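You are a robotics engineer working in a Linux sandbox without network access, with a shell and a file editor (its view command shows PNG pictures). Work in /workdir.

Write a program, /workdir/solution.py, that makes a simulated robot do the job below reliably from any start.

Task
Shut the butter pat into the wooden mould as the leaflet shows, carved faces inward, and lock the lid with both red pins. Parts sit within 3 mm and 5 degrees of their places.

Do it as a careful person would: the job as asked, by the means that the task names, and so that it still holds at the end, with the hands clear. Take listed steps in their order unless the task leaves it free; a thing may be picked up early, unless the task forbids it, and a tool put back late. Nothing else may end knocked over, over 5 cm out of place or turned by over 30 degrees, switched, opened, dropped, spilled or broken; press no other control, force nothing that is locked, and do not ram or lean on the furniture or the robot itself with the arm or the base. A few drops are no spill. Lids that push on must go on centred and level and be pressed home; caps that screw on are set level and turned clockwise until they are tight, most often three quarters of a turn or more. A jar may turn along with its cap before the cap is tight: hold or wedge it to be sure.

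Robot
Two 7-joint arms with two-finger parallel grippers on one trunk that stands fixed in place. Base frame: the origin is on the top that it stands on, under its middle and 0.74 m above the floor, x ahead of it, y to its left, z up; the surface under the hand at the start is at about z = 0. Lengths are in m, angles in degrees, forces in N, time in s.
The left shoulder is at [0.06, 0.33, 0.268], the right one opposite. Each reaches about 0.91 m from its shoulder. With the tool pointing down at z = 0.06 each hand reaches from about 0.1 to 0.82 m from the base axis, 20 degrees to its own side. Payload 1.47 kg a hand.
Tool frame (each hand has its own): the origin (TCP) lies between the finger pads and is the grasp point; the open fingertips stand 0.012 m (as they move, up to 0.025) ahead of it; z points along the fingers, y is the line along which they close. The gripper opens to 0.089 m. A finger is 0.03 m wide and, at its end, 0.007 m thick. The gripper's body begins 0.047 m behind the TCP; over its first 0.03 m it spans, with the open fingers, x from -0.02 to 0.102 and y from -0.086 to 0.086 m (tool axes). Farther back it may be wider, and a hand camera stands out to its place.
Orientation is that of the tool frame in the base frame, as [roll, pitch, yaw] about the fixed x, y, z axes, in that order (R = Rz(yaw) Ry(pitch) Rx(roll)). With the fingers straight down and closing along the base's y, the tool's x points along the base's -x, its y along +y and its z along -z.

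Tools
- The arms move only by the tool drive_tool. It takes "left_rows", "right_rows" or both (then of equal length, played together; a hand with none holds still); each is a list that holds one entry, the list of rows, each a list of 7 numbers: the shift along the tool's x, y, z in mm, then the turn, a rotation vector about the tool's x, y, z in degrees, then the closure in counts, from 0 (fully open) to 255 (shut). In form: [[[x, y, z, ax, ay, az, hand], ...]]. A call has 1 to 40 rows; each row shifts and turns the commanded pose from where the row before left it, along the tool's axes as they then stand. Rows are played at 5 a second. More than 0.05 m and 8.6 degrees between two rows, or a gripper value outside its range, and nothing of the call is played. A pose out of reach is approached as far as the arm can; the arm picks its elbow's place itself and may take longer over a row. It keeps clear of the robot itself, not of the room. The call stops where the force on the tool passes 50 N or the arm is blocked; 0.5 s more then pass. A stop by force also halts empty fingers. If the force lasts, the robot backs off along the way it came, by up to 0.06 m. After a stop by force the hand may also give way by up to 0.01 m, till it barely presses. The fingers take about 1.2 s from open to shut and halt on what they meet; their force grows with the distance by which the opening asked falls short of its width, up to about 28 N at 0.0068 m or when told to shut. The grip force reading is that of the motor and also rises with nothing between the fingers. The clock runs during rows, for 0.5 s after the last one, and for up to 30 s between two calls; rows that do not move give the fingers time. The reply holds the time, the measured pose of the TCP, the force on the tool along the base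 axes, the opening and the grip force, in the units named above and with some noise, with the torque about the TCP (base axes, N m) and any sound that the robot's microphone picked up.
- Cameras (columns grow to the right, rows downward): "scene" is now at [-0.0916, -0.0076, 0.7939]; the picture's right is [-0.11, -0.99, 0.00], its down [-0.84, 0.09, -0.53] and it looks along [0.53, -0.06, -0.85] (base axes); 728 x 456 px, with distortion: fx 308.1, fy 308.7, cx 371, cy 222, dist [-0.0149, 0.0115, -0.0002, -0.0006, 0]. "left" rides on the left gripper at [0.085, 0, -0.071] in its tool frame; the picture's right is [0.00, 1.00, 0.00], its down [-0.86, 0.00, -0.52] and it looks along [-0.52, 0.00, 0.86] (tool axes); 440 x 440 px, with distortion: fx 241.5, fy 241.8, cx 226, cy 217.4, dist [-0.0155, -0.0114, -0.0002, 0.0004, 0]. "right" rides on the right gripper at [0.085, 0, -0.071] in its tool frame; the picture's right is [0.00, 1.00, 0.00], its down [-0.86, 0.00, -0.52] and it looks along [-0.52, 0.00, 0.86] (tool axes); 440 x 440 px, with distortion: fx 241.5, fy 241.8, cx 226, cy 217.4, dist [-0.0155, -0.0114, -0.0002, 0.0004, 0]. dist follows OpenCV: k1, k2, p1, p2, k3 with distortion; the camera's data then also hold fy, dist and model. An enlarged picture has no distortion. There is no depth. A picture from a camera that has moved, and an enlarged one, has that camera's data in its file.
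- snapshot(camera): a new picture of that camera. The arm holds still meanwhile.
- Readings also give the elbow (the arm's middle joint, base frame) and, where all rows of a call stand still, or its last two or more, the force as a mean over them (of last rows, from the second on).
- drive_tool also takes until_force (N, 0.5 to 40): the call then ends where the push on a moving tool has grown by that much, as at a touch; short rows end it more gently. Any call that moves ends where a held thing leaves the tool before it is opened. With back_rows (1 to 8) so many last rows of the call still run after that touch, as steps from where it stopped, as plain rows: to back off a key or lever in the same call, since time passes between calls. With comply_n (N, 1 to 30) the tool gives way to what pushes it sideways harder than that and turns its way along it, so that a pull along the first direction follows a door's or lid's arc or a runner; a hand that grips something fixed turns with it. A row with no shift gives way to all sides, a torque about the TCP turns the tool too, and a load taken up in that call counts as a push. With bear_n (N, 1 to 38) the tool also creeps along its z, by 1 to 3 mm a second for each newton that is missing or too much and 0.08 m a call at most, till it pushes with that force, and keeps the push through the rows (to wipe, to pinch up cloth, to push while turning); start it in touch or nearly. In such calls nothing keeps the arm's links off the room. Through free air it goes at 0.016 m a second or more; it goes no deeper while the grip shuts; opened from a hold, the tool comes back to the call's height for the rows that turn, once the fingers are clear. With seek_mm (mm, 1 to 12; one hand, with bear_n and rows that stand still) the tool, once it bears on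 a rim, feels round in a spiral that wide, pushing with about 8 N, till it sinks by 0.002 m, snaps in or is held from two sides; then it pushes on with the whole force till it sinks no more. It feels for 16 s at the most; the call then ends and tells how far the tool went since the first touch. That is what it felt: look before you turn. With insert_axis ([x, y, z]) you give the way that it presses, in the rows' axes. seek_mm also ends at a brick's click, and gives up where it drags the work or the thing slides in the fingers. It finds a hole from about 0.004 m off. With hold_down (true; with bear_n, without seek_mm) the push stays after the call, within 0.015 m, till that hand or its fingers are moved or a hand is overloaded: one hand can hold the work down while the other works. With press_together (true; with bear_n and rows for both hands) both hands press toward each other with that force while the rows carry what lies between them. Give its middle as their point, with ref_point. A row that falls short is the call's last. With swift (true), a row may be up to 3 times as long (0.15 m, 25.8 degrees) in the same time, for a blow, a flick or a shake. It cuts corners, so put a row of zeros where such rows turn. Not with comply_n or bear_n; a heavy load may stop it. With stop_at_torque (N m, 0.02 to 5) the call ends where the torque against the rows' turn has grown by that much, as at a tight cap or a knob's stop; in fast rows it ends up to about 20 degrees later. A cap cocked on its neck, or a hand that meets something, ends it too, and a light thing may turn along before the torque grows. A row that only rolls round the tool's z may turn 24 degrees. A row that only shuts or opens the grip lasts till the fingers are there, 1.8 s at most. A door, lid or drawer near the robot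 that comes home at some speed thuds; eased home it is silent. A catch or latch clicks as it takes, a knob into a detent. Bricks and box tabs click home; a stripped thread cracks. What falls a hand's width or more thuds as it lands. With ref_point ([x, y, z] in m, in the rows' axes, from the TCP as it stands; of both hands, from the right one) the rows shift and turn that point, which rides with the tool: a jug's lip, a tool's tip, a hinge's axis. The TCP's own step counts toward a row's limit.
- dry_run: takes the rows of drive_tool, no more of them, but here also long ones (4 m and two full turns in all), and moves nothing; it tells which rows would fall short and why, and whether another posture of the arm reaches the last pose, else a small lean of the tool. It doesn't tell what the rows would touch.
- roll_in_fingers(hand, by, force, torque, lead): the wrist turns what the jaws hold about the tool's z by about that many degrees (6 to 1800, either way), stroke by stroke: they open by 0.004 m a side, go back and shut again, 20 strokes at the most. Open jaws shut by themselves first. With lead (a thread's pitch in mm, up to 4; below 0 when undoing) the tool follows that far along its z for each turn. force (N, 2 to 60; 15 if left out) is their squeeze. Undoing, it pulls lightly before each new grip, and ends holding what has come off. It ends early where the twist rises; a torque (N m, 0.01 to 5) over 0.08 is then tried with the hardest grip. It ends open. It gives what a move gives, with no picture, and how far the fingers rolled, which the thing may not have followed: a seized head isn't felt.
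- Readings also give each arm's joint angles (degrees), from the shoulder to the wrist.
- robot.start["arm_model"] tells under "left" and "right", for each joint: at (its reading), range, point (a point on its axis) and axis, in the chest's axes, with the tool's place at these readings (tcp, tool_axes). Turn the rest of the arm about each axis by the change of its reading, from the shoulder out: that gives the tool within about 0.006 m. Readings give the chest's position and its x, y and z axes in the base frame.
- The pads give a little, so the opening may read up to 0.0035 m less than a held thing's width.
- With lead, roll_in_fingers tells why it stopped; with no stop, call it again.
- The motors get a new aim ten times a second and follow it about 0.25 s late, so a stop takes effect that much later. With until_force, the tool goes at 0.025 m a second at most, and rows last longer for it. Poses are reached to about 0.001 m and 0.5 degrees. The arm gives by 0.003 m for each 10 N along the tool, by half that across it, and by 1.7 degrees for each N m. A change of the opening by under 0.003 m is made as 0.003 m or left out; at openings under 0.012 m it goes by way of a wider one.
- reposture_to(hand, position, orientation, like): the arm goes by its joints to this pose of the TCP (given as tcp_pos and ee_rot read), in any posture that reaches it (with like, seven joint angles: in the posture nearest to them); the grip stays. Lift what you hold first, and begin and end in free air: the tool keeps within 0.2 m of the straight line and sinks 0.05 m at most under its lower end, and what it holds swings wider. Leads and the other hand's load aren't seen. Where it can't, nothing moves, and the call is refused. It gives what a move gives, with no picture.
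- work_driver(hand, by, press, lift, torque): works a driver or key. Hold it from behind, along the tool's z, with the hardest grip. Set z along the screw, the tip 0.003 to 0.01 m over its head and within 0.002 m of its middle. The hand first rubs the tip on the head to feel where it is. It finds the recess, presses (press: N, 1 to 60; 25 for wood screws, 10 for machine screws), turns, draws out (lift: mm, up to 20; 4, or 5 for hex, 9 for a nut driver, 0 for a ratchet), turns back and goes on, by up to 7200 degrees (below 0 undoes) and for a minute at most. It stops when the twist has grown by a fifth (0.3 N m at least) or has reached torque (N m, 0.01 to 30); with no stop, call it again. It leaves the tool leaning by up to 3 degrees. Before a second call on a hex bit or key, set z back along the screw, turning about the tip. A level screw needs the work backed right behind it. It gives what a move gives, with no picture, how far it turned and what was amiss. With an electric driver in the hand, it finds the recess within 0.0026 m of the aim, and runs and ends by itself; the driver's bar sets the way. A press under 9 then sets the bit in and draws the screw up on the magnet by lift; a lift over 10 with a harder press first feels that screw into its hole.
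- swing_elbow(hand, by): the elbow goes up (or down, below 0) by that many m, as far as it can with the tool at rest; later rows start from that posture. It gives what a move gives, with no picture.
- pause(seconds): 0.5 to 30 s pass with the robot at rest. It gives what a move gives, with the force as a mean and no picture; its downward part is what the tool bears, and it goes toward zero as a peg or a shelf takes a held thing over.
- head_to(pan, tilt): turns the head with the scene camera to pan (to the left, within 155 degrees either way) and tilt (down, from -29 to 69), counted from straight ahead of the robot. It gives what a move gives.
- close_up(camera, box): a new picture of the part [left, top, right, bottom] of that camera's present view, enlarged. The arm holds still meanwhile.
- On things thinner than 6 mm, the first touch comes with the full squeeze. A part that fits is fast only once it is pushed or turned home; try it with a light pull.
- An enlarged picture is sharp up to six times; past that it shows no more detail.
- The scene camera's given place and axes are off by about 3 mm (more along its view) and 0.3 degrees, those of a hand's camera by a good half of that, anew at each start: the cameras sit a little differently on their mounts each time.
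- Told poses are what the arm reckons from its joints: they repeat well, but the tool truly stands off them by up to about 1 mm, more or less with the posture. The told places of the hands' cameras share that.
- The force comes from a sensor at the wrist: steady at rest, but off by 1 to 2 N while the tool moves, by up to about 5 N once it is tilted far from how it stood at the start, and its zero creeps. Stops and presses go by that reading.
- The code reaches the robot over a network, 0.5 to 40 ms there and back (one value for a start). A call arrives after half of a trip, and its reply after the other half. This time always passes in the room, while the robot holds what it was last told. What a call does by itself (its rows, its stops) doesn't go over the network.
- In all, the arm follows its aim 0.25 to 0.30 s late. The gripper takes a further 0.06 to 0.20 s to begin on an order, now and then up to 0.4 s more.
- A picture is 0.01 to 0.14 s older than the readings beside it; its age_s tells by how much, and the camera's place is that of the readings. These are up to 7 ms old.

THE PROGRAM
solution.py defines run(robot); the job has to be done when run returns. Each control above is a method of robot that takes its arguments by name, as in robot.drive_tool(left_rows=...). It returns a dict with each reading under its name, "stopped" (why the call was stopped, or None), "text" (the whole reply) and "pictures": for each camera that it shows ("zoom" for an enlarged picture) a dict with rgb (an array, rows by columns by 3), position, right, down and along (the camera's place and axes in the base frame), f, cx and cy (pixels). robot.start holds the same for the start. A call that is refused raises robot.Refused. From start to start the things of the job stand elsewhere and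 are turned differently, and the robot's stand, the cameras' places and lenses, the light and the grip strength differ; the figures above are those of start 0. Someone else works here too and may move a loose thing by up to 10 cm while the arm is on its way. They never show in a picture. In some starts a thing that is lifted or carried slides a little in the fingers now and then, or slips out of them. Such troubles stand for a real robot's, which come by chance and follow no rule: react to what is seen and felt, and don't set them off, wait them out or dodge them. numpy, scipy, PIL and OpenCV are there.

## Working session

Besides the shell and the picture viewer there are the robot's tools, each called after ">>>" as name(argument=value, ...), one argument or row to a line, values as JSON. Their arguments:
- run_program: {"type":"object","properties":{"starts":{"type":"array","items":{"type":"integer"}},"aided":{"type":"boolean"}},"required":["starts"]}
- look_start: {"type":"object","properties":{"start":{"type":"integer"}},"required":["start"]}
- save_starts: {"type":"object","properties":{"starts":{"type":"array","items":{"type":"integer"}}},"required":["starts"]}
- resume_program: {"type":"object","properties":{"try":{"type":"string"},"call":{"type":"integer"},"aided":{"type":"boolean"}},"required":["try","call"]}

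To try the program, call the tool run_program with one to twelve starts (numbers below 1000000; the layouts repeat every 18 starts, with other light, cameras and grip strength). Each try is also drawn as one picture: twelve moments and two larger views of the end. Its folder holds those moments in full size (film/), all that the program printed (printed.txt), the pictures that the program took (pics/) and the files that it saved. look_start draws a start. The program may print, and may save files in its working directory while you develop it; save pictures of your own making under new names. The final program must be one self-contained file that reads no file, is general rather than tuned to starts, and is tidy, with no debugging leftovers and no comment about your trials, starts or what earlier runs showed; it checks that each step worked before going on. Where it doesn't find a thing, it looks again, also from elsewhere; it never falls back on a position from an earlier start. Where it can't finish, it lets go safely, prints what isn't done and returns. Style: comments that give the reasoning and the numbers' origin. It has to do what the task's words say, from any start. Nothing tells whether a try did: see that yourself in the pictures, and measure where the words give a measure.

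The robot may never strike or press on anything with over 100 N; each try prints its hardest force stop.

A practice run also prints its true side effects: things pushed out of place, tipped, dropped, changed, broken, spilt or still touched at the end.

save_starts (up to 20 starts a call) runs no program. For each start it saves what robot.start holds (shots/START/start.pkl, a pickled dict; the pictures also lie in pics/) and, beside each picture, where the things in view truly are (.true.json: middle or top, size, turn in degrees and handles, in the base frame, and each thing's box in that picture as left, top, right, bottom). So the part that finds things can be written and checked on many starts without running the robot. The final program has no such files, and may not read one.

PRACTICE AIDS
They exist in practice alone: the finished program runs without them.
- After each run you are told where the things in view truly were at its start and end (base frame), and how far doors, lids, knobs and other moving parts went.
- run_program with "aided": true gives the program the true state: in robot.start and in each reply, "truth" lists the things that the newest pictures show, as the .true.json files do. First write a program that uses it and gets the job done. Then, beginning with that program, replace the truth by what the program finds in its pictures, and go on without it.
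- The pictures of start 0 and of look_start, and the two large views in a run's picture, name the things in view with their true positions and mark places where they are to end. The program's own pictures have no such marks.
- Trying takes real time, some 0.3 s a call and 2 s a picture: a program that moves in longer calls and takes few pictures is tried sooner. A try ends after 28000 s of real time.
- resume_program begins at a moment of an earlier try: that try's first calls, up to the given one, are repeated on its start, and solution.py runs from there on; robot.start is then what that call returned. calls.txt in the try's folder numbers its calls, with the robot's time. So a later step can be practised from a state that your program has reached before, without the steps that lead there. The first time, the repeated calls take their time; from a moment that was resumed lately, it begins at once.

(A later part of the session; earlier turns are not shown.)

```bash
cd /workdir; cat dev/table.py dev/arm.py
```

```text
from see import *


# ---------------------------------------------------------------------------------------------
# What lies where
# ---------------------------------------------------------------------------------------------

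SIDES = ("tall side", "low side")
PARTS = SIDES + ("lid", "butter", "pin")
# The part of the table that the hands can reach.
TABLE = np.array([(0.03, -0.72), (0.95, 0.6)])
# For each kind: the turn after which it looks the same again, the height (mm) at which it is
# kept (on the table, on the 10 mm board or rack, in a cradle), and the least score of a find.
KINDS = {"leaflet": (360, 0, 0.36), "base": (180, 0, 0.36), "board": (360, 0, 0.18), "rack": (180, 0, 0.2),
         "tall side": (180, 10, 0.4), "low side": (180, 10, 0.45), "lid": (180, 10, 0.36),
         "butter": (1, 10, 0.27), "pin": (180, 27, 0.36)}
ROUND_ABOUT = {"pin": 0, "butter": 2}       # the axis about which a turn doesn't show
RUMMAGE = 0.15                              # how far round a spot a fallen part is sought


class Thing(Body):
    def __init__(self, kind):
        super().__init__(SHAPES[kind], None)        # no pose while it isn't found
        self.kind = kind
        self.faced = kind not in SIDES              # a side's pose has the carved face on +y once this is set
        self.seat = None                            # its pose on the base once it is fitted
        self.held = False
        self.last = None                            # its last pose, once it has gone missing
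        self.fallen = False                         # it may lie any way round, and on anything


def attitudes(kind):
    """Lists of the ways in which a part may lie, as turns: first on level ground, then propped up on something."""
    if kind in ROUND_ABOUT:
        level, tilts = (0, 90) if kind == "butter" else (0,), itertools.product((0,), range(0, 91, 15))
        level = [(0, pitch) for pitch in level]
    else:
        level, tilts = ((0, 0), (90, 0)) if kind in SIDES else ((0, 0),), itertools.product(range(0, 181, 18), (0, 18, -18, 38, -38, 62, -62))
    return [[turn(Y, pitch) @ turn(X, roll) for roll, pitch in group] for group in (level, [tilt for tilt in tilts if tilt not in level])]


def levelled(thing, T):
    """The same pose of a round part, turned so that its y axis is level and its z axis doesn't point down."""
    if thing.kind not in ROUND_ABOUT:
        return T
    axis = T[:3, ROUND_ABOUT[thing.kind]] * (1 if thing.kind == "pin" or T[2, 2] > 0 else -1)
    y = unit(np.cross(Z, axis + 1e-6 * X))
    R = np.c_[axis, y, np.cross(axis, y)] if thing.kind == "pin" else np.c_[np.cross(y, axis), y, axis]
    return pose(apply(T, thing.shape.middle), R) @ shift(*-thing.shape.middle)


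def joined(bodies):
    """One shape made of several, for the search."""
    return Shape([apply(body.T, hull.points) / MM for body in bodies for hull in body.shape.hulls], 5)


class Table:
    def __init__(self):
        self.things = [Thing(kind) for kind in KINDS for _ in range(2 if kind in SIDES or kind == "pin" else 1)]
        self.leaflet, self.base, self.board, self.rack = self.things[:4]
        self.moulds = {}

    def known(self, but=None):
        return [thing for thing in self.things if thing.T is not None and thing is not but]

    def standing(self, but=None):
        return [thing for thing in self.known(but) if not thing.held]

    def loose(self, *kinds):
        return [thing for thing in self.standing() if thing.kind in kinds and thing.seat is None]

    def fitted(self, *kinds):
        return [thing for thing in self.things if thing.seat is not None and (not kinds or thing.kind in kinds)]

    def put(self, thing, T):
        """Sets a pose; what is fitted to the thing or stands on it goes along."""
        if thing is self.base:
            for part in self.fitted():
                part.T = None if T is None else T @ part.seat
        elif thing in (self.board, self.rack) and thing.T is not None and T is not None:
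            for part in self.loose(*PARTS):
                if self.over(thing, part.middle):
                    part.T = T @ inv(thing.T) @ part.T
        thing.T = T

    def lose(self, thing):
        if thing.T is not None:
            thing.last, thing.held, thing.seat = thing.T, False, None
            self.put(thing, None)

    def over(self, tray, point):
        return tray.T is not None and tray.shape.distance(apply(inv(tray.T), np.r_[point[:2], 5 * MM])) < 0

    def play(self, thing):
        """How far a resting thing's pose may be from a level guess. Lid and butter may lie aslant on
        the board's edge; sides and pins show too little of their height and tilt to leave them free."""
        if thing.fallen:        # it was measured from two sides
            return spread(2, 2)
        if thing.kind in ("lid", "butter"):
            return spread(5, (6, 6, 3))
        if thing.kind == "pin":
            return spread((5, 5, 1), (1, 0.5, 4))
        return spread((5, 5, 0.7), (1, 0.3, 3) if thing.kind in SIDES else (0.2, 0.2, 3))

    def match(self, thing, T, views, sigma=None, reach=4 * MM, whole=False):
        """Fits a thing's edges; with `whole`, the base's together with those of what is fitted to it."""
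        sigma = np.array(self.play(thing) if sigma is None else sigma)
        if thing.kind in ROUND_ABOUT:
            sigma[3 + ROUND_ABOUT[thing.kind]] = 1e-4
        others = [other for other in self.known(thing) if other.kind != "leaflet" or thing.kind != "board"]
        if whole and thing is self.base:
            return fit(self.outline(thing), T, views, sigma, [other for other in others if other.seat is None], reach)
        return fit(thing.shape, T, views, sigma, others, reach)

    def cradle(self, point, turned=0):
        """The pose of a pin in the cradle at that point, if there is one."""
        cradles = [self.board.T @ turn(Z, turned) @ shift(x * MM, -65 * MM, 27 * MM) @ turn(Z, 90) for x in CRADLES]
        return next((T for T in cradles if np.linalg.norm(T[:3, 3] - point) < 0.015), None)

    def rested(self, thing, T, view):
        """One view hardly tells a thing's height, so this slides it along the line of sight till it
        rests on what is under it: the table, the board, the rack or a cradle."""
        height, trays = KINDS[thing.kind][1] * MM, (self.board, self.rack)
        if height and all(tray.T is not None for tray in trays):
            ray = T[:3, 3] - view.eye
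            kept = T[:3, 3] + ray * (height - T[2, 3]) / ray[2]
            if thing.kind != "pin" or all(self.cradle(kept, turned) is None for turned in (0, 180)):
                height = 10 * MM * any(self.over(tray, kept) for tray in trays) - thing.shape.low[2]
        ray = T[:3, 3] - view.eye
        return shift(*(ray * (height - T[2, 3]) / ray[2])) @ T

    def taken(self, thing, T):
        """Whether another thing is known to be where this one would be."""
        middle = apply(T, thing.shape.middle)
        flat = ("board", "rack", "base")
        return any(np.linalg.norm(other.middle - middle) < (0.12 if thing.kind in flat and other.kind in flat else 0.025)
                   for other in self.standing(thing) if (other.kind in flat) == (thing.kind in flat))

    # ----- close by

    def track(self, thing, view, within):
        """Updates a thing that is within that distance of its last pose; tells whether it was there."""
        found = self.match(thing, thing.T, [view])
        if thing.fallen:
            found = max(found, self.match(thing, thing.T, [view], reach=8 * MM), key=lambda f: f.merit)
        elif found.merit < 0.75:
            search = Search(view, thing.T[:2, 3] - within, thing.T[:2, 3] + within, 2 * MM if within < 0.05 else 3 * MM, thing.shape.radius + 0.02)
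            yaws = heading(thing.T) + (np.arange(-12, 13, 2) if within < 0.05 else np.arange(-60, 61, 3)) * (thing.kind != "butter")
            rest = shift(z=self.rested(thing, thing.T, view)[2, 3])
            starts = [self.rested(thing, T, view) for _, T in likeliest([search], self.outline(thing), rest, np.unique(yaws), count=3)]
            if thing is self.base and self.fitted():
                starts = [self.match(thing, T, [view], whole=True).T for T in starts]
            finds = [self.match(thing, T, [view]) for T in starts if not self.taken(thing, T)]
            found = max([found] + finds, key=lambda f: f.merit)
        if found.merit < 0.58:
            return False
        self.put(thing, found.T)
        return True

    def align(self, view, mark):
        """Shifts a view till it agrees with the known pose of a thing; tells whether it shows that thing."""
        found = self.match(mark, mark.T, [view], spread(4, (0.3, 0.3, 1)), 7 * MM)
        if found.match > 0.55 and found.seen > 0.15:
            view.T = mark.T @ inv(found.T) @ view.T
            return True
        return False

    def track_around(self, thing, view):
        """Updates a thing and its neighbours; tells whether it, and the rack that holds it, were there."""
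        near = [other for other in self.standing() if other.seat is None and other is not self.leaflet
                and np.linalg.norm(other.middle - thing.middle) < other.shape.radius + 0.06]
        there = {other: self.track(other, view, 0.02) for other in near}
        return there[thing] and (thing.kind not in SIDES or there.get(self.rack, True))

    def outline(self, thing):
        """The shape to search for: the base with what is fitted to it."""
        parts = tuple(self.fitted())
        if thing is not self.base or not parts:
            return thing.shape
        if parts not in self.moulds:
            self.moulds[parts] = joined([Body(thing.shape, np.eye(4))] + [Body(part.shape, part.seat) for part in parts])
        return self.moulds[parts]

    # ----- anywhere

    def candidates(self, thing, search):
        """Lists of (score, pose): first where the thing is kept before use, then from all of the table."""
        period, height, _ = KINDS[thing.kind]
        shapes = [(self.outline(thing), period, COLOURS[thing.kind])]
        if thing.kind in SIDES and self.rack.T is not None:
            yield [(1.0, self.rack.T @ shift(0, y * MM, 10 * MM)) for y in SLOTS]
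        if thing is self.base and self.fitted():
            shapes = [(self.outline(thing), 360, None)]
        if thing is self.rack and len(self.fitted()) < 3:       # the sides hide most of it, so it is sought with them
            sides = [Body(SHAPES[kind], shift(0, y * MM, 10 * MM)) for kind, y in zip(2 * SIDES, SLOTS)]
            shapes.insert(0, (joined([Body(thing.shape, np.eye(4))] + sides), 360, None))
        for shape, period, colour in shapes:
            # The yaw's step moves the outline by one cell or so.
            yaws = np.arange(0, period, np.clip(math.degrees(1.25 * search.cell / np.linalg.norm(shape.high[:2])), 2, 8))
            best = likeliest([search], shape, shift(z=height * MM), yaws, colour, 10 if thing.kind in SIDES else 5)
            yield [(score, self.rested(thing, T, search.view)) for score, T in best]

    def seek(self, thing, search, least):
        """The best fit of a thing that matches at least that well, or None."""
        for starts in self.candidates(thing, search):
            finds = [(score, self.match(thing, T, [search.view], reach=5 * MM, whole=True))
                     for score, T in starts if score > KINDS[thing.kind][2] and not self.taken(thing, T)]
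            finds = [(score * (0.5 + f.match), f) for score, f in finds if f.match > least and not self.taken(thing, f.T)]
            if finds:
                return max(finds, key=lambda find: find[0])[1]
        return None

    def survey(self, view, low, high):
        """Seeks, in that rectangle of the table, what is missing and what the view doesn't show where it was."""
        search = Search(view, low, high, 4 * MM, 0.24)
        for thing in self.things:
            if thing.held or thing.seat is not None or thing.fallen and thing.T is not None:
                continue
            least = 0.7 if thing.kind in SIDES else 0.3
            if thing.T is not None:
                there = self.match(thing, thing.T, [view], reach=7 * MM, whole=True)
                if there.seen < 0.15 or there.match > 0.6:
                    continue
                least = max(least, there.match + 0.15)
            found = self.seek(thing, search, least)
            if found and (thing.T is None or apart(thing.T, found.T)[0] > 0.02):
                thing.T, thing.faced, thing.fallen = None, thing.kind not in SIDES, False
                self.put(thing, found.T)
        self.cradle_pins()
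        self.read_faces(view)

    def resting_poses(self, thing, views, spot):
        """Lists of poses to try for a part that may lie any way round, the likeliest lists first."""
        yield [thing.last]
        searches = [Search(view, spot[:2] - RUMMAGE, spot[:2] + RUMMAGE, 3.5 * MM, 0.09, steepest=0.8) for view in views]
        shape, lifts = thing.shape, np.array([0, 10, 20, 32, 46, 62, 78, 90]) * MM      # up to the lid's top
        for turns in attitudes(thing.kind):
            starts = []
            for R in turns:
                rest = R @ shift(*-shape.middle)
                rest[2, 3] -= apply(rest, shape.corners)[:, 2].min()
                starts += likeliest(searches, shape, rest, np.arange(0, 360, 7.5), COLOURS[thing.kind], 4, lifts)
            yield [T for _, T in sorted(starts, key=lambda start: -start[0])[:30]]

    def rummage(self, thing, views, spot):
        """Seeks a missing part round the spot, however it lies; tells whether it is there."""
        others, finds, best = [other for other in self.standing(thing) if other is not self.leaflet], [], None
        for starts in self.resting_poses(thing, views, spot):
            for T in starts:
                found = self.match(thing, self.match(thing, T, views, spread(8, 10), 8 * MM).T, views, spread(4, 5), 3 * MM)
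                points = apply(found.T, thing.shape.points)
                gap = min([points[:, 2].min()] + [other.shape.distance(apply(inv(other.T), points)).min() for other in others])
                if -3.5 * MM < gap < 4 * MM and not self.taken(thing, found.T):        # it neither floats nor sticks in something
                    finds.append(found)
            best = max(finds, key=lambda f: (f.merit - 0.45) * (0.3 + f.seen), default=None)
            if best and best.merit > 0.8:
                break
        if best is None or best.merit < 0.68:       # chance gives up to 0.63 among the many poses tried
            return False
        thing.T, thing.fallen = levelled(thing, best.T), True
        if thing.kind in SIDES:     # one that came straight down has its faces as before
            thing.T = min(thing.T, thing.T @ turn(Z, 180), key=lambda T: apart(T, thing.last)[1])
            thing.faced &= bool(apart(thing.T, thing.last)[1] < 20 and np.linalg.norm((thing.T - thing.last)[:2, 3]) < 0.015)
        return True

    def cradle_pins(self):
        """The board's outline is the same either way round, and a far pin is a few pixels: each sets the other right."""
        if self.board.T is not None:
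            if any(self.cradle(pin.middle, 180) is not None for pin in self.loose("pin")):
                self.board.T = self.board.T @ turn(Z, 180)
            for pin in self.loose("pin"):
                cradle = self.cradle(pin.middle)
                pin.T = pin.T if cradle is None or pin.fallen else cradle

    def read_faces(self, view):
        for side in self.standing():
            if not side.faced:
                found = self.match(side, side.T, [view])
                face = found.match > 0.65 and carved_face(view, side.kind, found.T, self.known(side))
                if face:
                    side.T, side.faced = found.T @ turn(Z, 90 - 90 * face), True

    def sort_sides(self, view):
        """From a slant, tall and low sides can be told apart, and their faces read."""
        if self.rack.T is not None:
            self.track(self.rack, view, 0.02)
        unread = [side for side in self.loose(*SIDES) if not side.faced and not side.fallen]
        places = [side.T for side in unread]

        def merit(order):
            for side, T in zip(unread, order):
                side.T = T
            return sum(self.match(side, side.T, [view]).match for side in unread)

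        talls = sum(side.kind == SIDES[0] for side in unread)
        orders = [[places[i] for i in chosen + tuple(set(range(len(places))) - set(chosen))]
                  for chosen in itertools.combinations(range(len(places)), talls)]
        merit(max(orders, key=merit))
        self.read_faces(view)
from geo import *


# ---------------------------------------------------------------------------------------------
# The hand (mm, tool frame), measured in pictures taken by the other hand's camera
# ---------------------------------------------------------------------------------------------

WIDEST = 88.7 * MM


def fingertip(opening):
    """How far the fingertips stand ahead of the TCP: they swing on 55 mm links."""
    return math.sqrt((56 * MM) ** 2 - (opening / 2 - 9 * MM) ** 2) - 31.5 * MM


def finger_pieces(opening, length=42):
    """One finger's end: the plate with the pad and the narrower rib behind it."""
    h, t = opening / 2 / MM, fingertip(opening) / MM
    return [box((-15.5, 15.5), (h + 0.3, h + 7.15), (t - length, t)), box((-9.4, 9.4), (h + 7.15, h + 12.8), (t - length, t - 11.3))]


def hand_pieces(opening):
    h, t = opening / 2 / MM, fingertip(opening) / MM
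    knee_y, knee_z = np.interp(h, (5, 13, 27, 44), (55, 61, 74, 86)), np.interp(h, (5, 13, 27, 44), (-40, -44, -52, -66))

    def link(half_width, outline):
        return [(x, y, z) for x in (-half_width, half_width) for y, z in outline]

    links = [link(14, [(h + 1, t - 42), (h + 16, t - 40), (h + 19, t - 46), (40, -58), (10, -58)]),
             link(9, [(h + 17, t - 42), (h + 10, t - 52), (knee_y, knee_z), (knee_y - 10, knee_z - 16)])]
    return mirrored(finger_pieces(opening) + links, 1) + [box((-24, 32), (-53, 53), (-150, -45))]


@functools.lru_cache(None)
def hand_shape(opening_mm):
    """What the hand hides from its own camera."""
    return Shape(hand_pieces(opening_mm * MM), spacing=None)


@functools.lru_cache(None)
def hand_points(opening_mm):
    """Points, 4 mm apart, on the edges of the hand with its camera, for checks of close fits."""
    extras = [box((73, 106), (-20, 20), (-100, -62)), box((-58, -24), (-19, 19), (-118, -79))]
    points = []
    for piece in hand_pieces(opening_mm * MM) + extras:
        hull = ConvexHull(np.array(piece) * MM)
        for i, j in {tuple(sorted(e)) for s in hull.simplices for e in itertools.combinations(s, 2)}:
            a, b = hull.points[[i, j]]
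            points.append(np.linspace(a, b, 2 + int(np.linalg.norm(b - a) / (4 * MM))))
    points = np.unique(np.concatenate(points).round(5), axis=0)
    return points[points[:, 2] > -0.12]


def hand_gap(T, opening, bodies):
    """The least distance between the hand at T and the bodies or the table."""
    points = apply(T, hand_points(round(opening / MM)))
    gap = points[:, 2].min()
    for body in bodies:
        local = apply(inv(body.T), points)
        local = local[((local > body.shape.corners.min(0) - 0.02) & (local < body.shape.corners.max(0) + 0.02)).all(1)]
        if len(local):
            gap = min(gap, body.shape.distance(local).min())
    return min(gap, 0.02)


# ---------------------------------------------------------------------------------------------
# The arms: kinematics, postures and paths
# ---------------------------------------------------------------------------------------------

# robot.start["arm_model"] turned back to all joints at zero, where the arm points straight up
# and its joints turn about z and y by turns. The left arm is the right one's mirror image.
UPPER_ARM, FOREARM, WRIST = np.array([[52.5, 0, 293], [-77.5, 0, 342.5], [-76, 0, 247]]) * MM
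TOOL_AT_ZERO = np.diag([-1.0, -1, 1])

# Balls that fill the links, laid over the scene camera's pictures: link, centre from the
# shoulder, elbow or wrist (mm, link axes), radius.
LINK_BALLS = np.array([
    (0, 0, 0, -235, 65), (0, 0, 0, -165, 55), (0, 0, 0, -100, 55), (0, 0, 0, -45, 55), (0, 0, 10, 0, 58),
    (1, 0, 85, 0, 54), (1, 0, 85, 55, 50), (1, 0, 80, 110, 54), (1, 0, 10, 115, 56), (1, 0, 0, 170, 52),
    (2, -45, 0, -70, 52), (2, -15, 0, -20, 56), (2, 0, 0, 10, 52),
    (3, 0, -80, 0, 52), (3, -38, -80, 42, 50), (3, -72, -75, 80, 50), (3, -77, -5, 85, 52), (3, -77, 0, 140, 47),
    (4, 0, 0, -150, 46), (4, 0, 0, -100, 46), (4, 0, 25, -55, 48), (4, 0, 45, 0, 46),
    (5, 0, -25, 0, 48), (5, -40, -15, 0, 48), (5, -76, 0, 5, 50), (5, -76, 0, 60, 45)], float)
# The head's post and neck (x, y, z, radius; m).
NECK = np.array([(0, 0, z, 0.06) for z in (0.02, 0.1, 0.18, 0.26, 0.34)]
                + [(-0.025 * k, 0, 0.34 + 0.09 * k, 0.06) for k in range(1, 5)] + [(-0.11, 0, 0.8, 0.1)])
# Out to the side and high up, the shoulder's bulge to the rear: clear of the view and of the other arm.
PARKED = np.radians([90, -15, -165, 75, 0, 92, 0])


def about(axis, angle):
    c, s, o = np.cos(angle), np.sin(angle), np.zeros_like(angle)
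    rows = [c, o, s, o, o + 1, o, -s, o, c] if axis == "y" else [c, -s, o, s, c, o, o, o, o + 1]
    return np.stack(rows, -1).reshape(np.shape(angle) + (3, 3))


def ball_gaps(a, b):
    """Distances between two sets of balls (..., n, 4) and (..., m, 4)."""
    squares = (a[..., :3] ** 2).sum(-1)[..., None] + (b[..., :3] ** 2).sum(-1)[..., None, :] \
        - 2 * a[..., :3] @ np.swapaxes(b[..., :3], -1, -2)
    return np.sqrt(np.maximum(squares, 0)) - a[..., 3:] - b[..., None, :, 3]


def between(A, B, step, degrees):
    """Poses on the straight way from A (left out) to B."""
    way = untwist(inv(A) @ B)
    count = max(1, math.ceil(max(np.linalg.norm(way[:3]) / step, np.linalg.norm(way[3:]) / math.radians(degrees)) - 1e-6))
    return [A @ twist(way * k / count) for k in range(1, count + 1)]


class Chain:
    """One arm's geometry. Postures are arrays (..., 7) in radians."""

    def __init__(self, name, start):
        side = 1 if name == "right" else -1
        model = start["arm_model"][name]
        self.shoulder = np.array(start["chest position"]) + model["point"][0]
        self.sense = np.array([side, 1, side, 1, side, 1, side])
        self.limits = np.radians(model["range"])
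        self.limits[3, 1] = math.radians(170)      # here the forearm meets the upper arm
        self.link = LINK_BALLS[:, 0].astype(int)
        self.centres = LINK_BALLS[:, 1:4] * [1, side, 1] * MM

    def frames(self, q):
        q = q * self.sense
        R = list(itertools.accumulate((about("zy"[i % 2], q[..., i]) for i in range(7)), np.matmul))
        elbow = self.shoulder + R[2] @ UPPER_ARM
        wrist = elbow + R[3] @ FOREARM
        origins = [self.shoulder + 0 * elbow] * 3 + [elbow, wrist, wrist, wrist + R[5] @ WRIST]
        return np.stack(R, -3), np.stack(origins, -2)

    def tool(self, q):
        R, origins = self.frames(q)
        return pose(origins[6], R[6] @ TOOL_AT_ZERO)

    def jacobian(self, R, origins):
        axes = np.stack([R[..., i, :, 2 - i % 2] for i in range(7)], -2) * self.sense[:, None]
        return np.swapaxes(np.concatenate([np.cross(axes, origins[..., 6:, :] - origins), axes], -1), -1, -2)

    def solve(self, T):
        """All postures that reach T, with the last joint in steps of 2 degrees."""
        q7 = np.radians(np.arange(-174, 175, 2.0))
        R6 = T[:3, :3] @ TOOL_AT_ZERO @ about("z", -q7)
        span = T[:3, 3] - R6 @ WRIST - self.shoulder
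        a, b = np.linalg.norm(UPPER_ARM), np.linalg.norm(FOREARM)
        bend = ((span ** 2).sum(1) - a * a - b * b) / (2 * a * b)
        q4 = np.arccos(bend.clip(-1, 1)) + math.atan2(*UPPER_ARM[::2]) - math.atan2(*FOREARM[::2])
        span4, span6 = about("y", -q4) @ UPPER_ARM + FOREARM, np.einsum("nji,nj->ni", R6, span)
        lean = span4[:, 2] / np.hypot(span6[:, 0], span6[:, 2])
        found = []
        for wrist_way, shoulder_way in itertools.product((1, -1), repeat=2):
            q6 = np.arctan2(-span6[:, 0], span6[:, 2]) + wrist_way * np.arccos(lean.clip(-1, 1))
            span5 = np.einsum("nij,nj->ni", about("y", q6), span6)
            q5 = np.arctan2(span4[:, 1], span4[:, 0]) - np.arctan2(span5[:, 1], span5[:, 0])
            R3 = shoulder_way * R6 @ about("y", -q6) @ about("z", -q5) @ about("y", -q4)
            q1, q3 = np.arctan2(R3[:, 1, 2], R3[:, 0, 2]), np.arctan2(R3[:, 2, 1], -R3[:, 2, 0])
            q2 = shoulder_way * np.arccos((shoulder_way * R3[:, 2, 2]).clip(-1, 1))
            found.append(np.stack([q1, q2, q3, q4, q5, q6, q7], 1)[(abs(bend) < 1) & (abs(lean) < 1)])
        q = (np.concatenate(found) * self.sense + np.pi) % (2 * np.pi) - np.pi
        return q[self.play(q) > 0]

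    def follow(self, q, T):
        """The postures that drive_tool ends in: it moves the joints as little as it can."""
        for _ in range(3):
            R, origins = self.frames(q)
            error = np.c_[T[:3, 3] - origins[:, 6],
                          Rot.from_matrix(T[:3, :3] @ np.swapaxes(R[:, 6] @ TOOL_AT_ZERO, 1, 2)).as_rotvec()]
            J = self.jacobian(R, origins)
            Jt = np.swapaxes(J, 1, 2)
            q = q + (Jt @ np.linalg.solve(J @ Jt + 1e-5 * np.eye(6), error[..., None]))[..., 0]
        return q, np.linalg.norm(error, axis=1) < 2e-3

    def play(self, q):
        """Degrees left to the nearest joint limit."""
        return np.degrees(np.minimum(q - self.limits[:, 0], self.limits[:, 1] - q).min(-1))

    def strain(self, q):
        """0 for an easy posture; grows near limits and singular postures, and with a low elbow."""
        R, origins = self.frames(q)
        ease = np.linalg.svd(self.jacobian(R, origins) * np.array([[1], [1], [1], [0.3], [0.3], [0.3]]), compute_uv=False)[..., -1]
        play = self.play(q)
        strain = (np.maximum(0, 25 - play) / 12) ** 2 + (np.maximum(0, 0.09 - ease) / 0.035) ** 2 \
            + (np.maximum(0, 0.42 - origins[..., 3, 2]) / 0.1) ** 2 + 0.1 * (q[..., 2] ** 2 + q[..., 4] ** 2)
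        return np.where((play > 3) & (ease > 0.025), strain, np.inf)

    def balls(self, q, carried):
        """The links' balls, then those that ride on the tool, in the base frame."""
        R, origins = self.frames(q)
        anchor = np.array([0, 0, 3, 3, 4, 4])[self.link]
        links = origins[..., anchor, :] + (R[..., self.link, :, :] @ self.centres[..., None])[..., 0]
        riding = origins[..., 6:, :] + carried[:, :3] @ np.swapaxes(R[..., 6, :, :] @ TOOL_AT_ZERO, -1, -2)
        centres = np.concatenate([links, riding], -2)
        radii = np.r_[LINK_BALLS[:, 4] * MM, carried[:, 3]]
        return np.concatenate([centres, np.broadcast_to(radii[:, None], centres.shape[:-1] + (1,))], -1)

    def self_gap(self, balls):
        """The least distance between links that aren't neighbours, and to the neck."""
        link = np.r_[self.link, np.full(balls.shape[-2] - len(self.link), 7)]
        gaps = ball_gaps(balls, balls[..., :len(self.link), :])
        gaps = np.where(link[:, None] - self.link >= 3, gaps, 1)
        return np.minimum(gaps.min((-1, -2)), ball_gaps(balls, NECK).min((-1, -2)))


def hand_balls(opening):
    h = opening / 2 / MM
    one_side = [(0, h + 5, 6, 25), (0, h + 12, -22, 22), (0, h + 32, -48, 24), (4, 25, -75, 42)]
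    middle = [(0, 0, -130, 52), (88, 0, -80, 27), (52, 0, -108, 16), (-42, 0, -98, 28)]
    return np.concatenate([one_side, np.array(one_side) * [1, -1, 1, 1], middle]) * MM


def room_gap(balls, bodies):
    """The least distance of each set of balls from the table and the bodies."""
    gaps = balls[..., 2] - balls[..., 3]
    for body in bodies:
        near = np.linalg.norm(balls[..., :3] - apply(body.T, body.shape.middle), axis=-1) < body.shape.radius + 0.12
        if near.any():
            distance = body.shape.distance(apply(inv(body.T), balls[near][:, :3])) - balls[near][:, 3]
            gaps[near] = np.minimum(gaps[near], distance)
    return gaps.min(-1)
```

```bash
cd /workdir; cat dev/rig.py
```

```text
from arm import *
from see import *


class Trouble(Exception):
    """A step didn't work."""


class NoWay(Trouble):
    """No move was found that gets there."""


class Arm(Chain):
    """One arm: its latest readings and its moves."""

    def __init__(self, rig, name):
        super().__init__(name, rig.robot.start)
        self.rig, self.name = rig, name
        self.note(rig.robot.start)
        self.aim = self.T               # the commanded pose, from which rows are counted
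        self.closure = 0
        self.jolted = False             # a call was stopped since the grip was last checked
        self.load = None                # what the hand holds: a Body in the tool frame
        self.lens = inv(self.T) @ View(rig.robot.start["pictures"][name]).T      # the camera's pose as told
        self.correction = np.eye(4)     # and how it truly sits
        self.calibrated = False
        self.parked = self.balls(PARKED, hand_balls(WIDEST))

    def note(self, reply):
        def read(key):
            return np.array(reply[f"{self.name}_{key}"], float)

        self.T = pose(read("tcp_pos"), Rot.from_euler("xyz", read("ee_rot"), degrees=True).as_matrix())
        self.q = np.radians(read("joint angles"))
        self.opening, self.squeeze = float(read("opening")), float(read("finger_force"))
        self.force = read("wrist_force")

    @property
    def other(self):
        return next(arm for arm in self.rig.arms if arm is not self)

    def riders(self, opening=None, load=None):
        """Balls in the tool frame for the hand and for a load."""
        balls = hand_balls(self.opening if opening is None else opening)
        if load is not None:
            points = apply(load.T, load.shape.points[::len(load.shape.points) // 40])
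            balls = np.r_[balls, np.c_[points, np.full(len(points), 8 * MM)]]
        return balls

    def standing(self):
        return self.balls(self.q, self.riders(load=self.load))

    # ----- straight moves

    def rows(self, poses):
        steps = [untwist(inv(A) @ B) for A, B in zip([self.aim] + poses, poses)]
        return [[*map(float, v[:3] / MM), *map(float, np.degrees(v[3:])), self.closure] for v in steps]

    def drive(self, poses, **options):
        """One row for each pose. Returns why the hand didn't get there, or None."""
        for i in range(0, len(poses), 40):
            part = poses[i:i + 40]
            reply = self.rig.call("drive_tool", **{f"{self.name}_rows": [self.rows(part)]}, **options)
            distance, angle = apart(self.T, part[-1])
            stop = reply["stopped"] or ("it fell short" if distance > 4 * MM or angle > 2 else None)
            self.aim = self.T if stop else part[-1]
            if stop:
                return stop
        return None

    def feel(self, T, force):
        """Goes slowly to T; tells whether something stopped the hand on the way."""
        return self.drive(between(self.aim, T, 5 * MM, 3), until_force=force) is not None

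    def move(self, *poses):
        """Straight moves through free air."""
        stop = self.drive([T for A, B in zip((self.aim,) + poses, poses) for T in between(A, B, 0.025, 7)])
        if stop:
            raise Trouble(f"the {self.name} hand was stopped: {stop}")

    def creep(self, T, force):
        """Like feel, but true to 0.3 mm or so. The joints lag by up to a millimetre, much the same all
        along a slow move, so each step is aimed off by what the readings showed after the last."""
        start, lag = self.aim, np.zeros(6)
        way = unit(T[:3, 3] - start[:3, 3]) @ T[:3, :3]
        for goal in between(start, T, 2.5 * MM, 2):
            if self.drive([goal @ twist(-lag)], until_force=force):
                return True
            error = untwist(inv(goal) @ self.T)
            error[:3] -= way * (error[:3] @ way)
            lag += 0.7 * error
        return False

    def drag(self, offset, force):
        """Bears down on what is just under the fingertips, and shifts it."""
        rows = self.rows([self.aim] * 10 + between(self.aim, shift(*offset) @ self.aim, 1 * MM, 2))
        self.rig.call("drive_tool", **{f"{self.name}_rows": [rows]}, bear_n=force)
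        self.aim = self.T

    def set_opening(self, opening):
        closure = int(round(255 * (1 - opening / WIDEST)))
        if closure != self.closure:
            self.closure = closure
            if self.drive([self.aim]):      # a grip that settles can pass for a loss, which ends the call early
                self.drive([self.aim])

    # ----- choosing postures

    def costs(self, q, riders, bodies, avoid=None):
        """How bad each posture is; infinite if a link comes within 10 mm of anything. The other
        arm counts as parked, unless its balls are given."""
        balls = self.balls(q, riders)
        avoid = self.other.parked if avoid is None else avoid
        gap = np.minimum.reduce([self.self_gap(balls), ball_gaps(balls, avoid).min((1, 2)) - 0.005,
                                 self.rig.gap(balls[:, 10:len(LINK_BALLS)], bodies) - 0.005])
        return np.where(gap > 0.01, self.strain(q) + (np.maximum(0, 0.04 - gap) / 0.02) ** 2, np.inf)

    def flow(self, q, poses, riders, bodies):
        """Where the straight ways through the poses take each of the postures q, and the worst cost on the way."""
        q, worst = np.array(q), np.zeros(len(q))
        for T in (T for A, B in zip(poses, poses[1:]) for T in between(A, B, 0.04, 12)):
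            alive = np.isfinite(worst)
            if not alive.any():
                break
            q[alive], reached = self.follow(q[alive], T)
            worst[alive] = np.maximum(worst[alive], np.where(reached, self.costs(q[alive], riders, bodies), np.inf))
        return q, worst

    def postures(self, poses, riders, bodies, avoid=None):
        """A dozen unlike postures at poses[0] from which the ways through the other poses are free, and their costs."""
        q = self.solve(poses[-1])
        if len(q) == 0:
            return q, np.zeros(0)
        q = q[np.argsort(self.strain(q))[:160]]
        costs, chosen = self.costs(q, riders, bodies, avoid), []
        for i in np.argsort(costs):
            if np.isfinite(costs[i]) and len(chosen) < 12 and all(abs(q[i] - q[j]).max() > 0.35 for j in chosen):
                chosen.append(i)
        q, worst = self.flow(q[chosen], poses[::-1], riders, bodies)
        worst = np.maximum(worst, costs[chosen])
        return q[np.isfinite(worst)], worst[np.isfinite(worst)]

    # ----- free moves by the joints

    def route(self, goal, bodies):
        """Postures to pass on the way to `goal`, found by growing random trees from both ends."""
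        riders, other = self.riders(load=self.load), self.other.standing()

        def gap(q):
            balls = self.balls(q, riders)
            return np.minimum.reduce([self.self_gap(balls) + 0.005, ball_gaps(balls, other).min((1, 2)) - 0.01,
                                      self.rig.gap(balls[:, 10:], bodies), (balls[:, 10:, 2] - balls[:, 10:, 3]).min(1) - 0.05])

        ends = np.array([self.q, goal])
        allowed = np.minimum(gap(ends) - 0.003, 0.025)
        lean = max(0.9 if self.load else 1.7, *(np.arccos(-self.frames(ends)[0][:, 6, 2, 2]) + 0.15))

        def free(a, b):
            q = np.linspace(a, b, 2 + int(abs(b - a).max() / 0.035))
            # Ends that are closer to something than 25 mm may be left at that distance.
            needed = np.minimum(0.025, (allowed + 0.05 * abs(q[:, None] - ends).max(2)).min(1))
            return (-self.frames(q)[0][:, 6, 2, 2] > math.cos(lean)).all() and (gap(q) > needed).all()

        if free(*ends):
            return [goal]
        random = np.random.default_rng(0)
        trees = [[ends[0]], [ends[1]]], [[None], [None]]
        for attempt in range(1500):
            side = attempt % 2
            nodes, others = trees[0][side], trees[0][1 - side]
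            wish = ends[0] + random.random() * (ends[1] - ends[0]) + random.normal(0, 0.25 + attempt / 1200, 7)
            wish = wish.clip(self.limits[:, 0] + 0.1, self.limits[:, 1] - 0.1)
            near = int(np.linalg.norm(np.array(nodes) - wish, axis=1).argmin())
            new = nodes[near] + (wish - nodes[near]) * min(1, 0.6 / abs(wish - nodes[near]).max())
            if not free(nodes[near], new):
                continue
            nodes.append(new)
            trees[1][side].append(near)
            meet = int(np.linalg.norm(np.array(others) - new, axis=1).argmin())
            if free(new, others[meet]):
                halves = []
                for tree, i in ((0, meet if side else len(nodes) - 1), (1, len(nodes) - 1 if side else meet)):
                    halves.append([])
                    while i is not None:
                        halves[-1].append(trees[0][tree][i])
                        i = trees[1][tree][i]
                way, short = halves[0][::-1] + halves[1], []
                while len(way) > 1:
                    way = way[next(k for k in range(len(way) - 1, 0, -1) if k == 1 or free(way[0], way[k])):]
                    short.append(way[0])
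                return short
        return None

    def legs(self, a, b):
        """Splits a joint move till each leg keeps to reposture_to's corridor with room to spare."""
        places = self.frames(np.linspace(a, b, 15))[1][:, 6]
        straight = np.linspace(places[0], places[-1], 15)
        if np.linalg.norm(places - straight, axis=1).max() < 0.14 and places[:, 2].min() > straight[:, 2].min() - 0.035:
            return [b]
        return self.legs(a, (a + b) / 2) + self.legs((a + b) / 2, b)

    def reposture(self, q, splits=4):
        """One leg. Where the robot finds no way, it is given shorter ones; a very short one is as good as straight."""
        T = self.tool(q)
        try:
            reply = self.rig.call("reposture_to", hand=self.name, position=T[:3, 3].tolist(), like=np.degrees(q).tolist(),
                                  orientation=Rot.from_matrix(T[:3, :3]).as_euler("xyz", degrees=True).tolist())
        except Trouble:
            if abs(q - self.q).max() < 0.25:
                return self.move(T)
            if not splits:
                raise
            self.reposture((self.q + q) / 2, splits - 1)
            return self.reposture(q, splits - 1)
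        if reply["stopped"]:
            raise Trouble(f"the {self.name} arm was stopped: {reply['stopped']}")
        self.aim = T

    def travel(self, goal, bodies):
        if abs(goal - self.q).max() < (0.15 if goal is PARKED else 0.02):
            return
        route = self.route(goal, bodies)
        if route is None:
            raise NoWay(f"no free way for the {self.name} arm")
        for q in [leg for a, b in zip([self.q] + route, route) for leg in self.legs(a, b)]:
            self.reposture(q)

    # ----- pictures

    def look(self, points=None):
        """A picture from the hand's camera, enlarged round the points if there are any."""
        if points is None:
            picture = self.rig.call("snapshot", camera=self.name)["pictures"][self.name]
        else:
            lens = self.rig.robot.start["pictures"][self.name]
            picture = self.rig.close_up(self.name, lens, self.T @ self.lens, points)
        hands = [Body(hand_shape(round(arm.opening / MM)), arm.T) for arm in self.rig.arms]
        return View(picture, self.correction, hands)

    def calibrate(self):
        """Finds how the camera sits on its mount from the outline of the wide open fingers."""
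        self.set_opening(WIDEST)
        ends = np.array(mirrored(finger_pieces(WIDEST, 28), 1)) * MM
        view = self.look(apply(self.T, ends.reshape(-1, 3)))
        fingers = Shape(apply(inv(self.lens), ends) / MM, 1)
        fingers.sharp[:] = False        # black on black: only the outline shows
        view.blockers = []
        # The mounts are said to be off by about 1.5 mm, more along the view, and by 0.15 degrees.
        found = fit(fingers, view.T, [view], spread((1.2, 1.2, 2.5), 0.15))
        if found.match > 0.45:
            self.correction, self.calibrated = inv(found.T) @ view.T, True


class Rig:
    """The robot with both arms."""

    def __init__(self, robot):
        self.robot = robot
        self.arms = [Arm(self, "left"), Arm(self, "right")]
        self.area = None                # the corners of the table's part that is known to be clear

    def call(self, control, **arguments):
        try:
            reply = getattr(self.robot, control)(**arguments)
        except self.robot.Refused as refusal:
            raise Trouble(f"{control} was refused: {refusal}") from None
        if "left_tcp_pos" in reply:
            for arm in self.arms:
                arm.note(reply)
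                if reply["stopped"]:        # then the robot aims for where it stands
                    arm.aim, arm.jolted = arm.T, True
        return reply

    def gap(self, balls, bodies):
        """Room round the balls. Where the cameras haven't surveyed, things up to 0.3 m tall may stand."""
        outside = 1.0 if self.area is None else np.maximum(self.area[0] - balls[..., :2], balls[..., :2] - self.area[1]).max(-1)
        return np.minimum(room_gap(balls, bodies), np.maximum(-outside, balls[..., 2] - 0.3 - balls[..., 3]).min(-1))

    def close_up(self, camera, lens, T, points):
        local = apply(inv(T), points)
        uv = [lens["cx"], lens["cy"]] + lens["f"] * local[:, :2] / np.maximum(local[:, 2:], 0.02)
        size = np.array(lens["rgb"].shape[1::-1])
        low, high = uv.min(0).clip(0, size), uv.max(0).clip(0, size)
        half = size / 2 * np.clip(((high - low + 12) / size).max(), 1 / 6, 1)     # no more detail past 6 times
        middle = ((low + high) / 2).clip(half, size - half)
        corners = [int(v) for v in np.r_[middle - half, middle + half]]
        return self.call("close_up", camera=camera, box=corners)["pictures"]["zoom"]

    def overview(self):
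        """The scene camera's view of the whole table, from four pictures enlarged 2.5 times."""
        self.call("head_to", pan=0, tilt=60)
        wide = View(self.call("snapshot", camera="scene")["pictures"]["scene"])
        tiles = [View(self.call("close_up", camera="scene", box=[u, v, u + 291, v + 182])["pictures"]["zoom"])
                 for u in (95, 360) for v in (50, 185)]
        return mosaic(wide, tiles).cover(np.concatenate([arm.standing() for arm in self.arms] + [NECK[:5]]))
```

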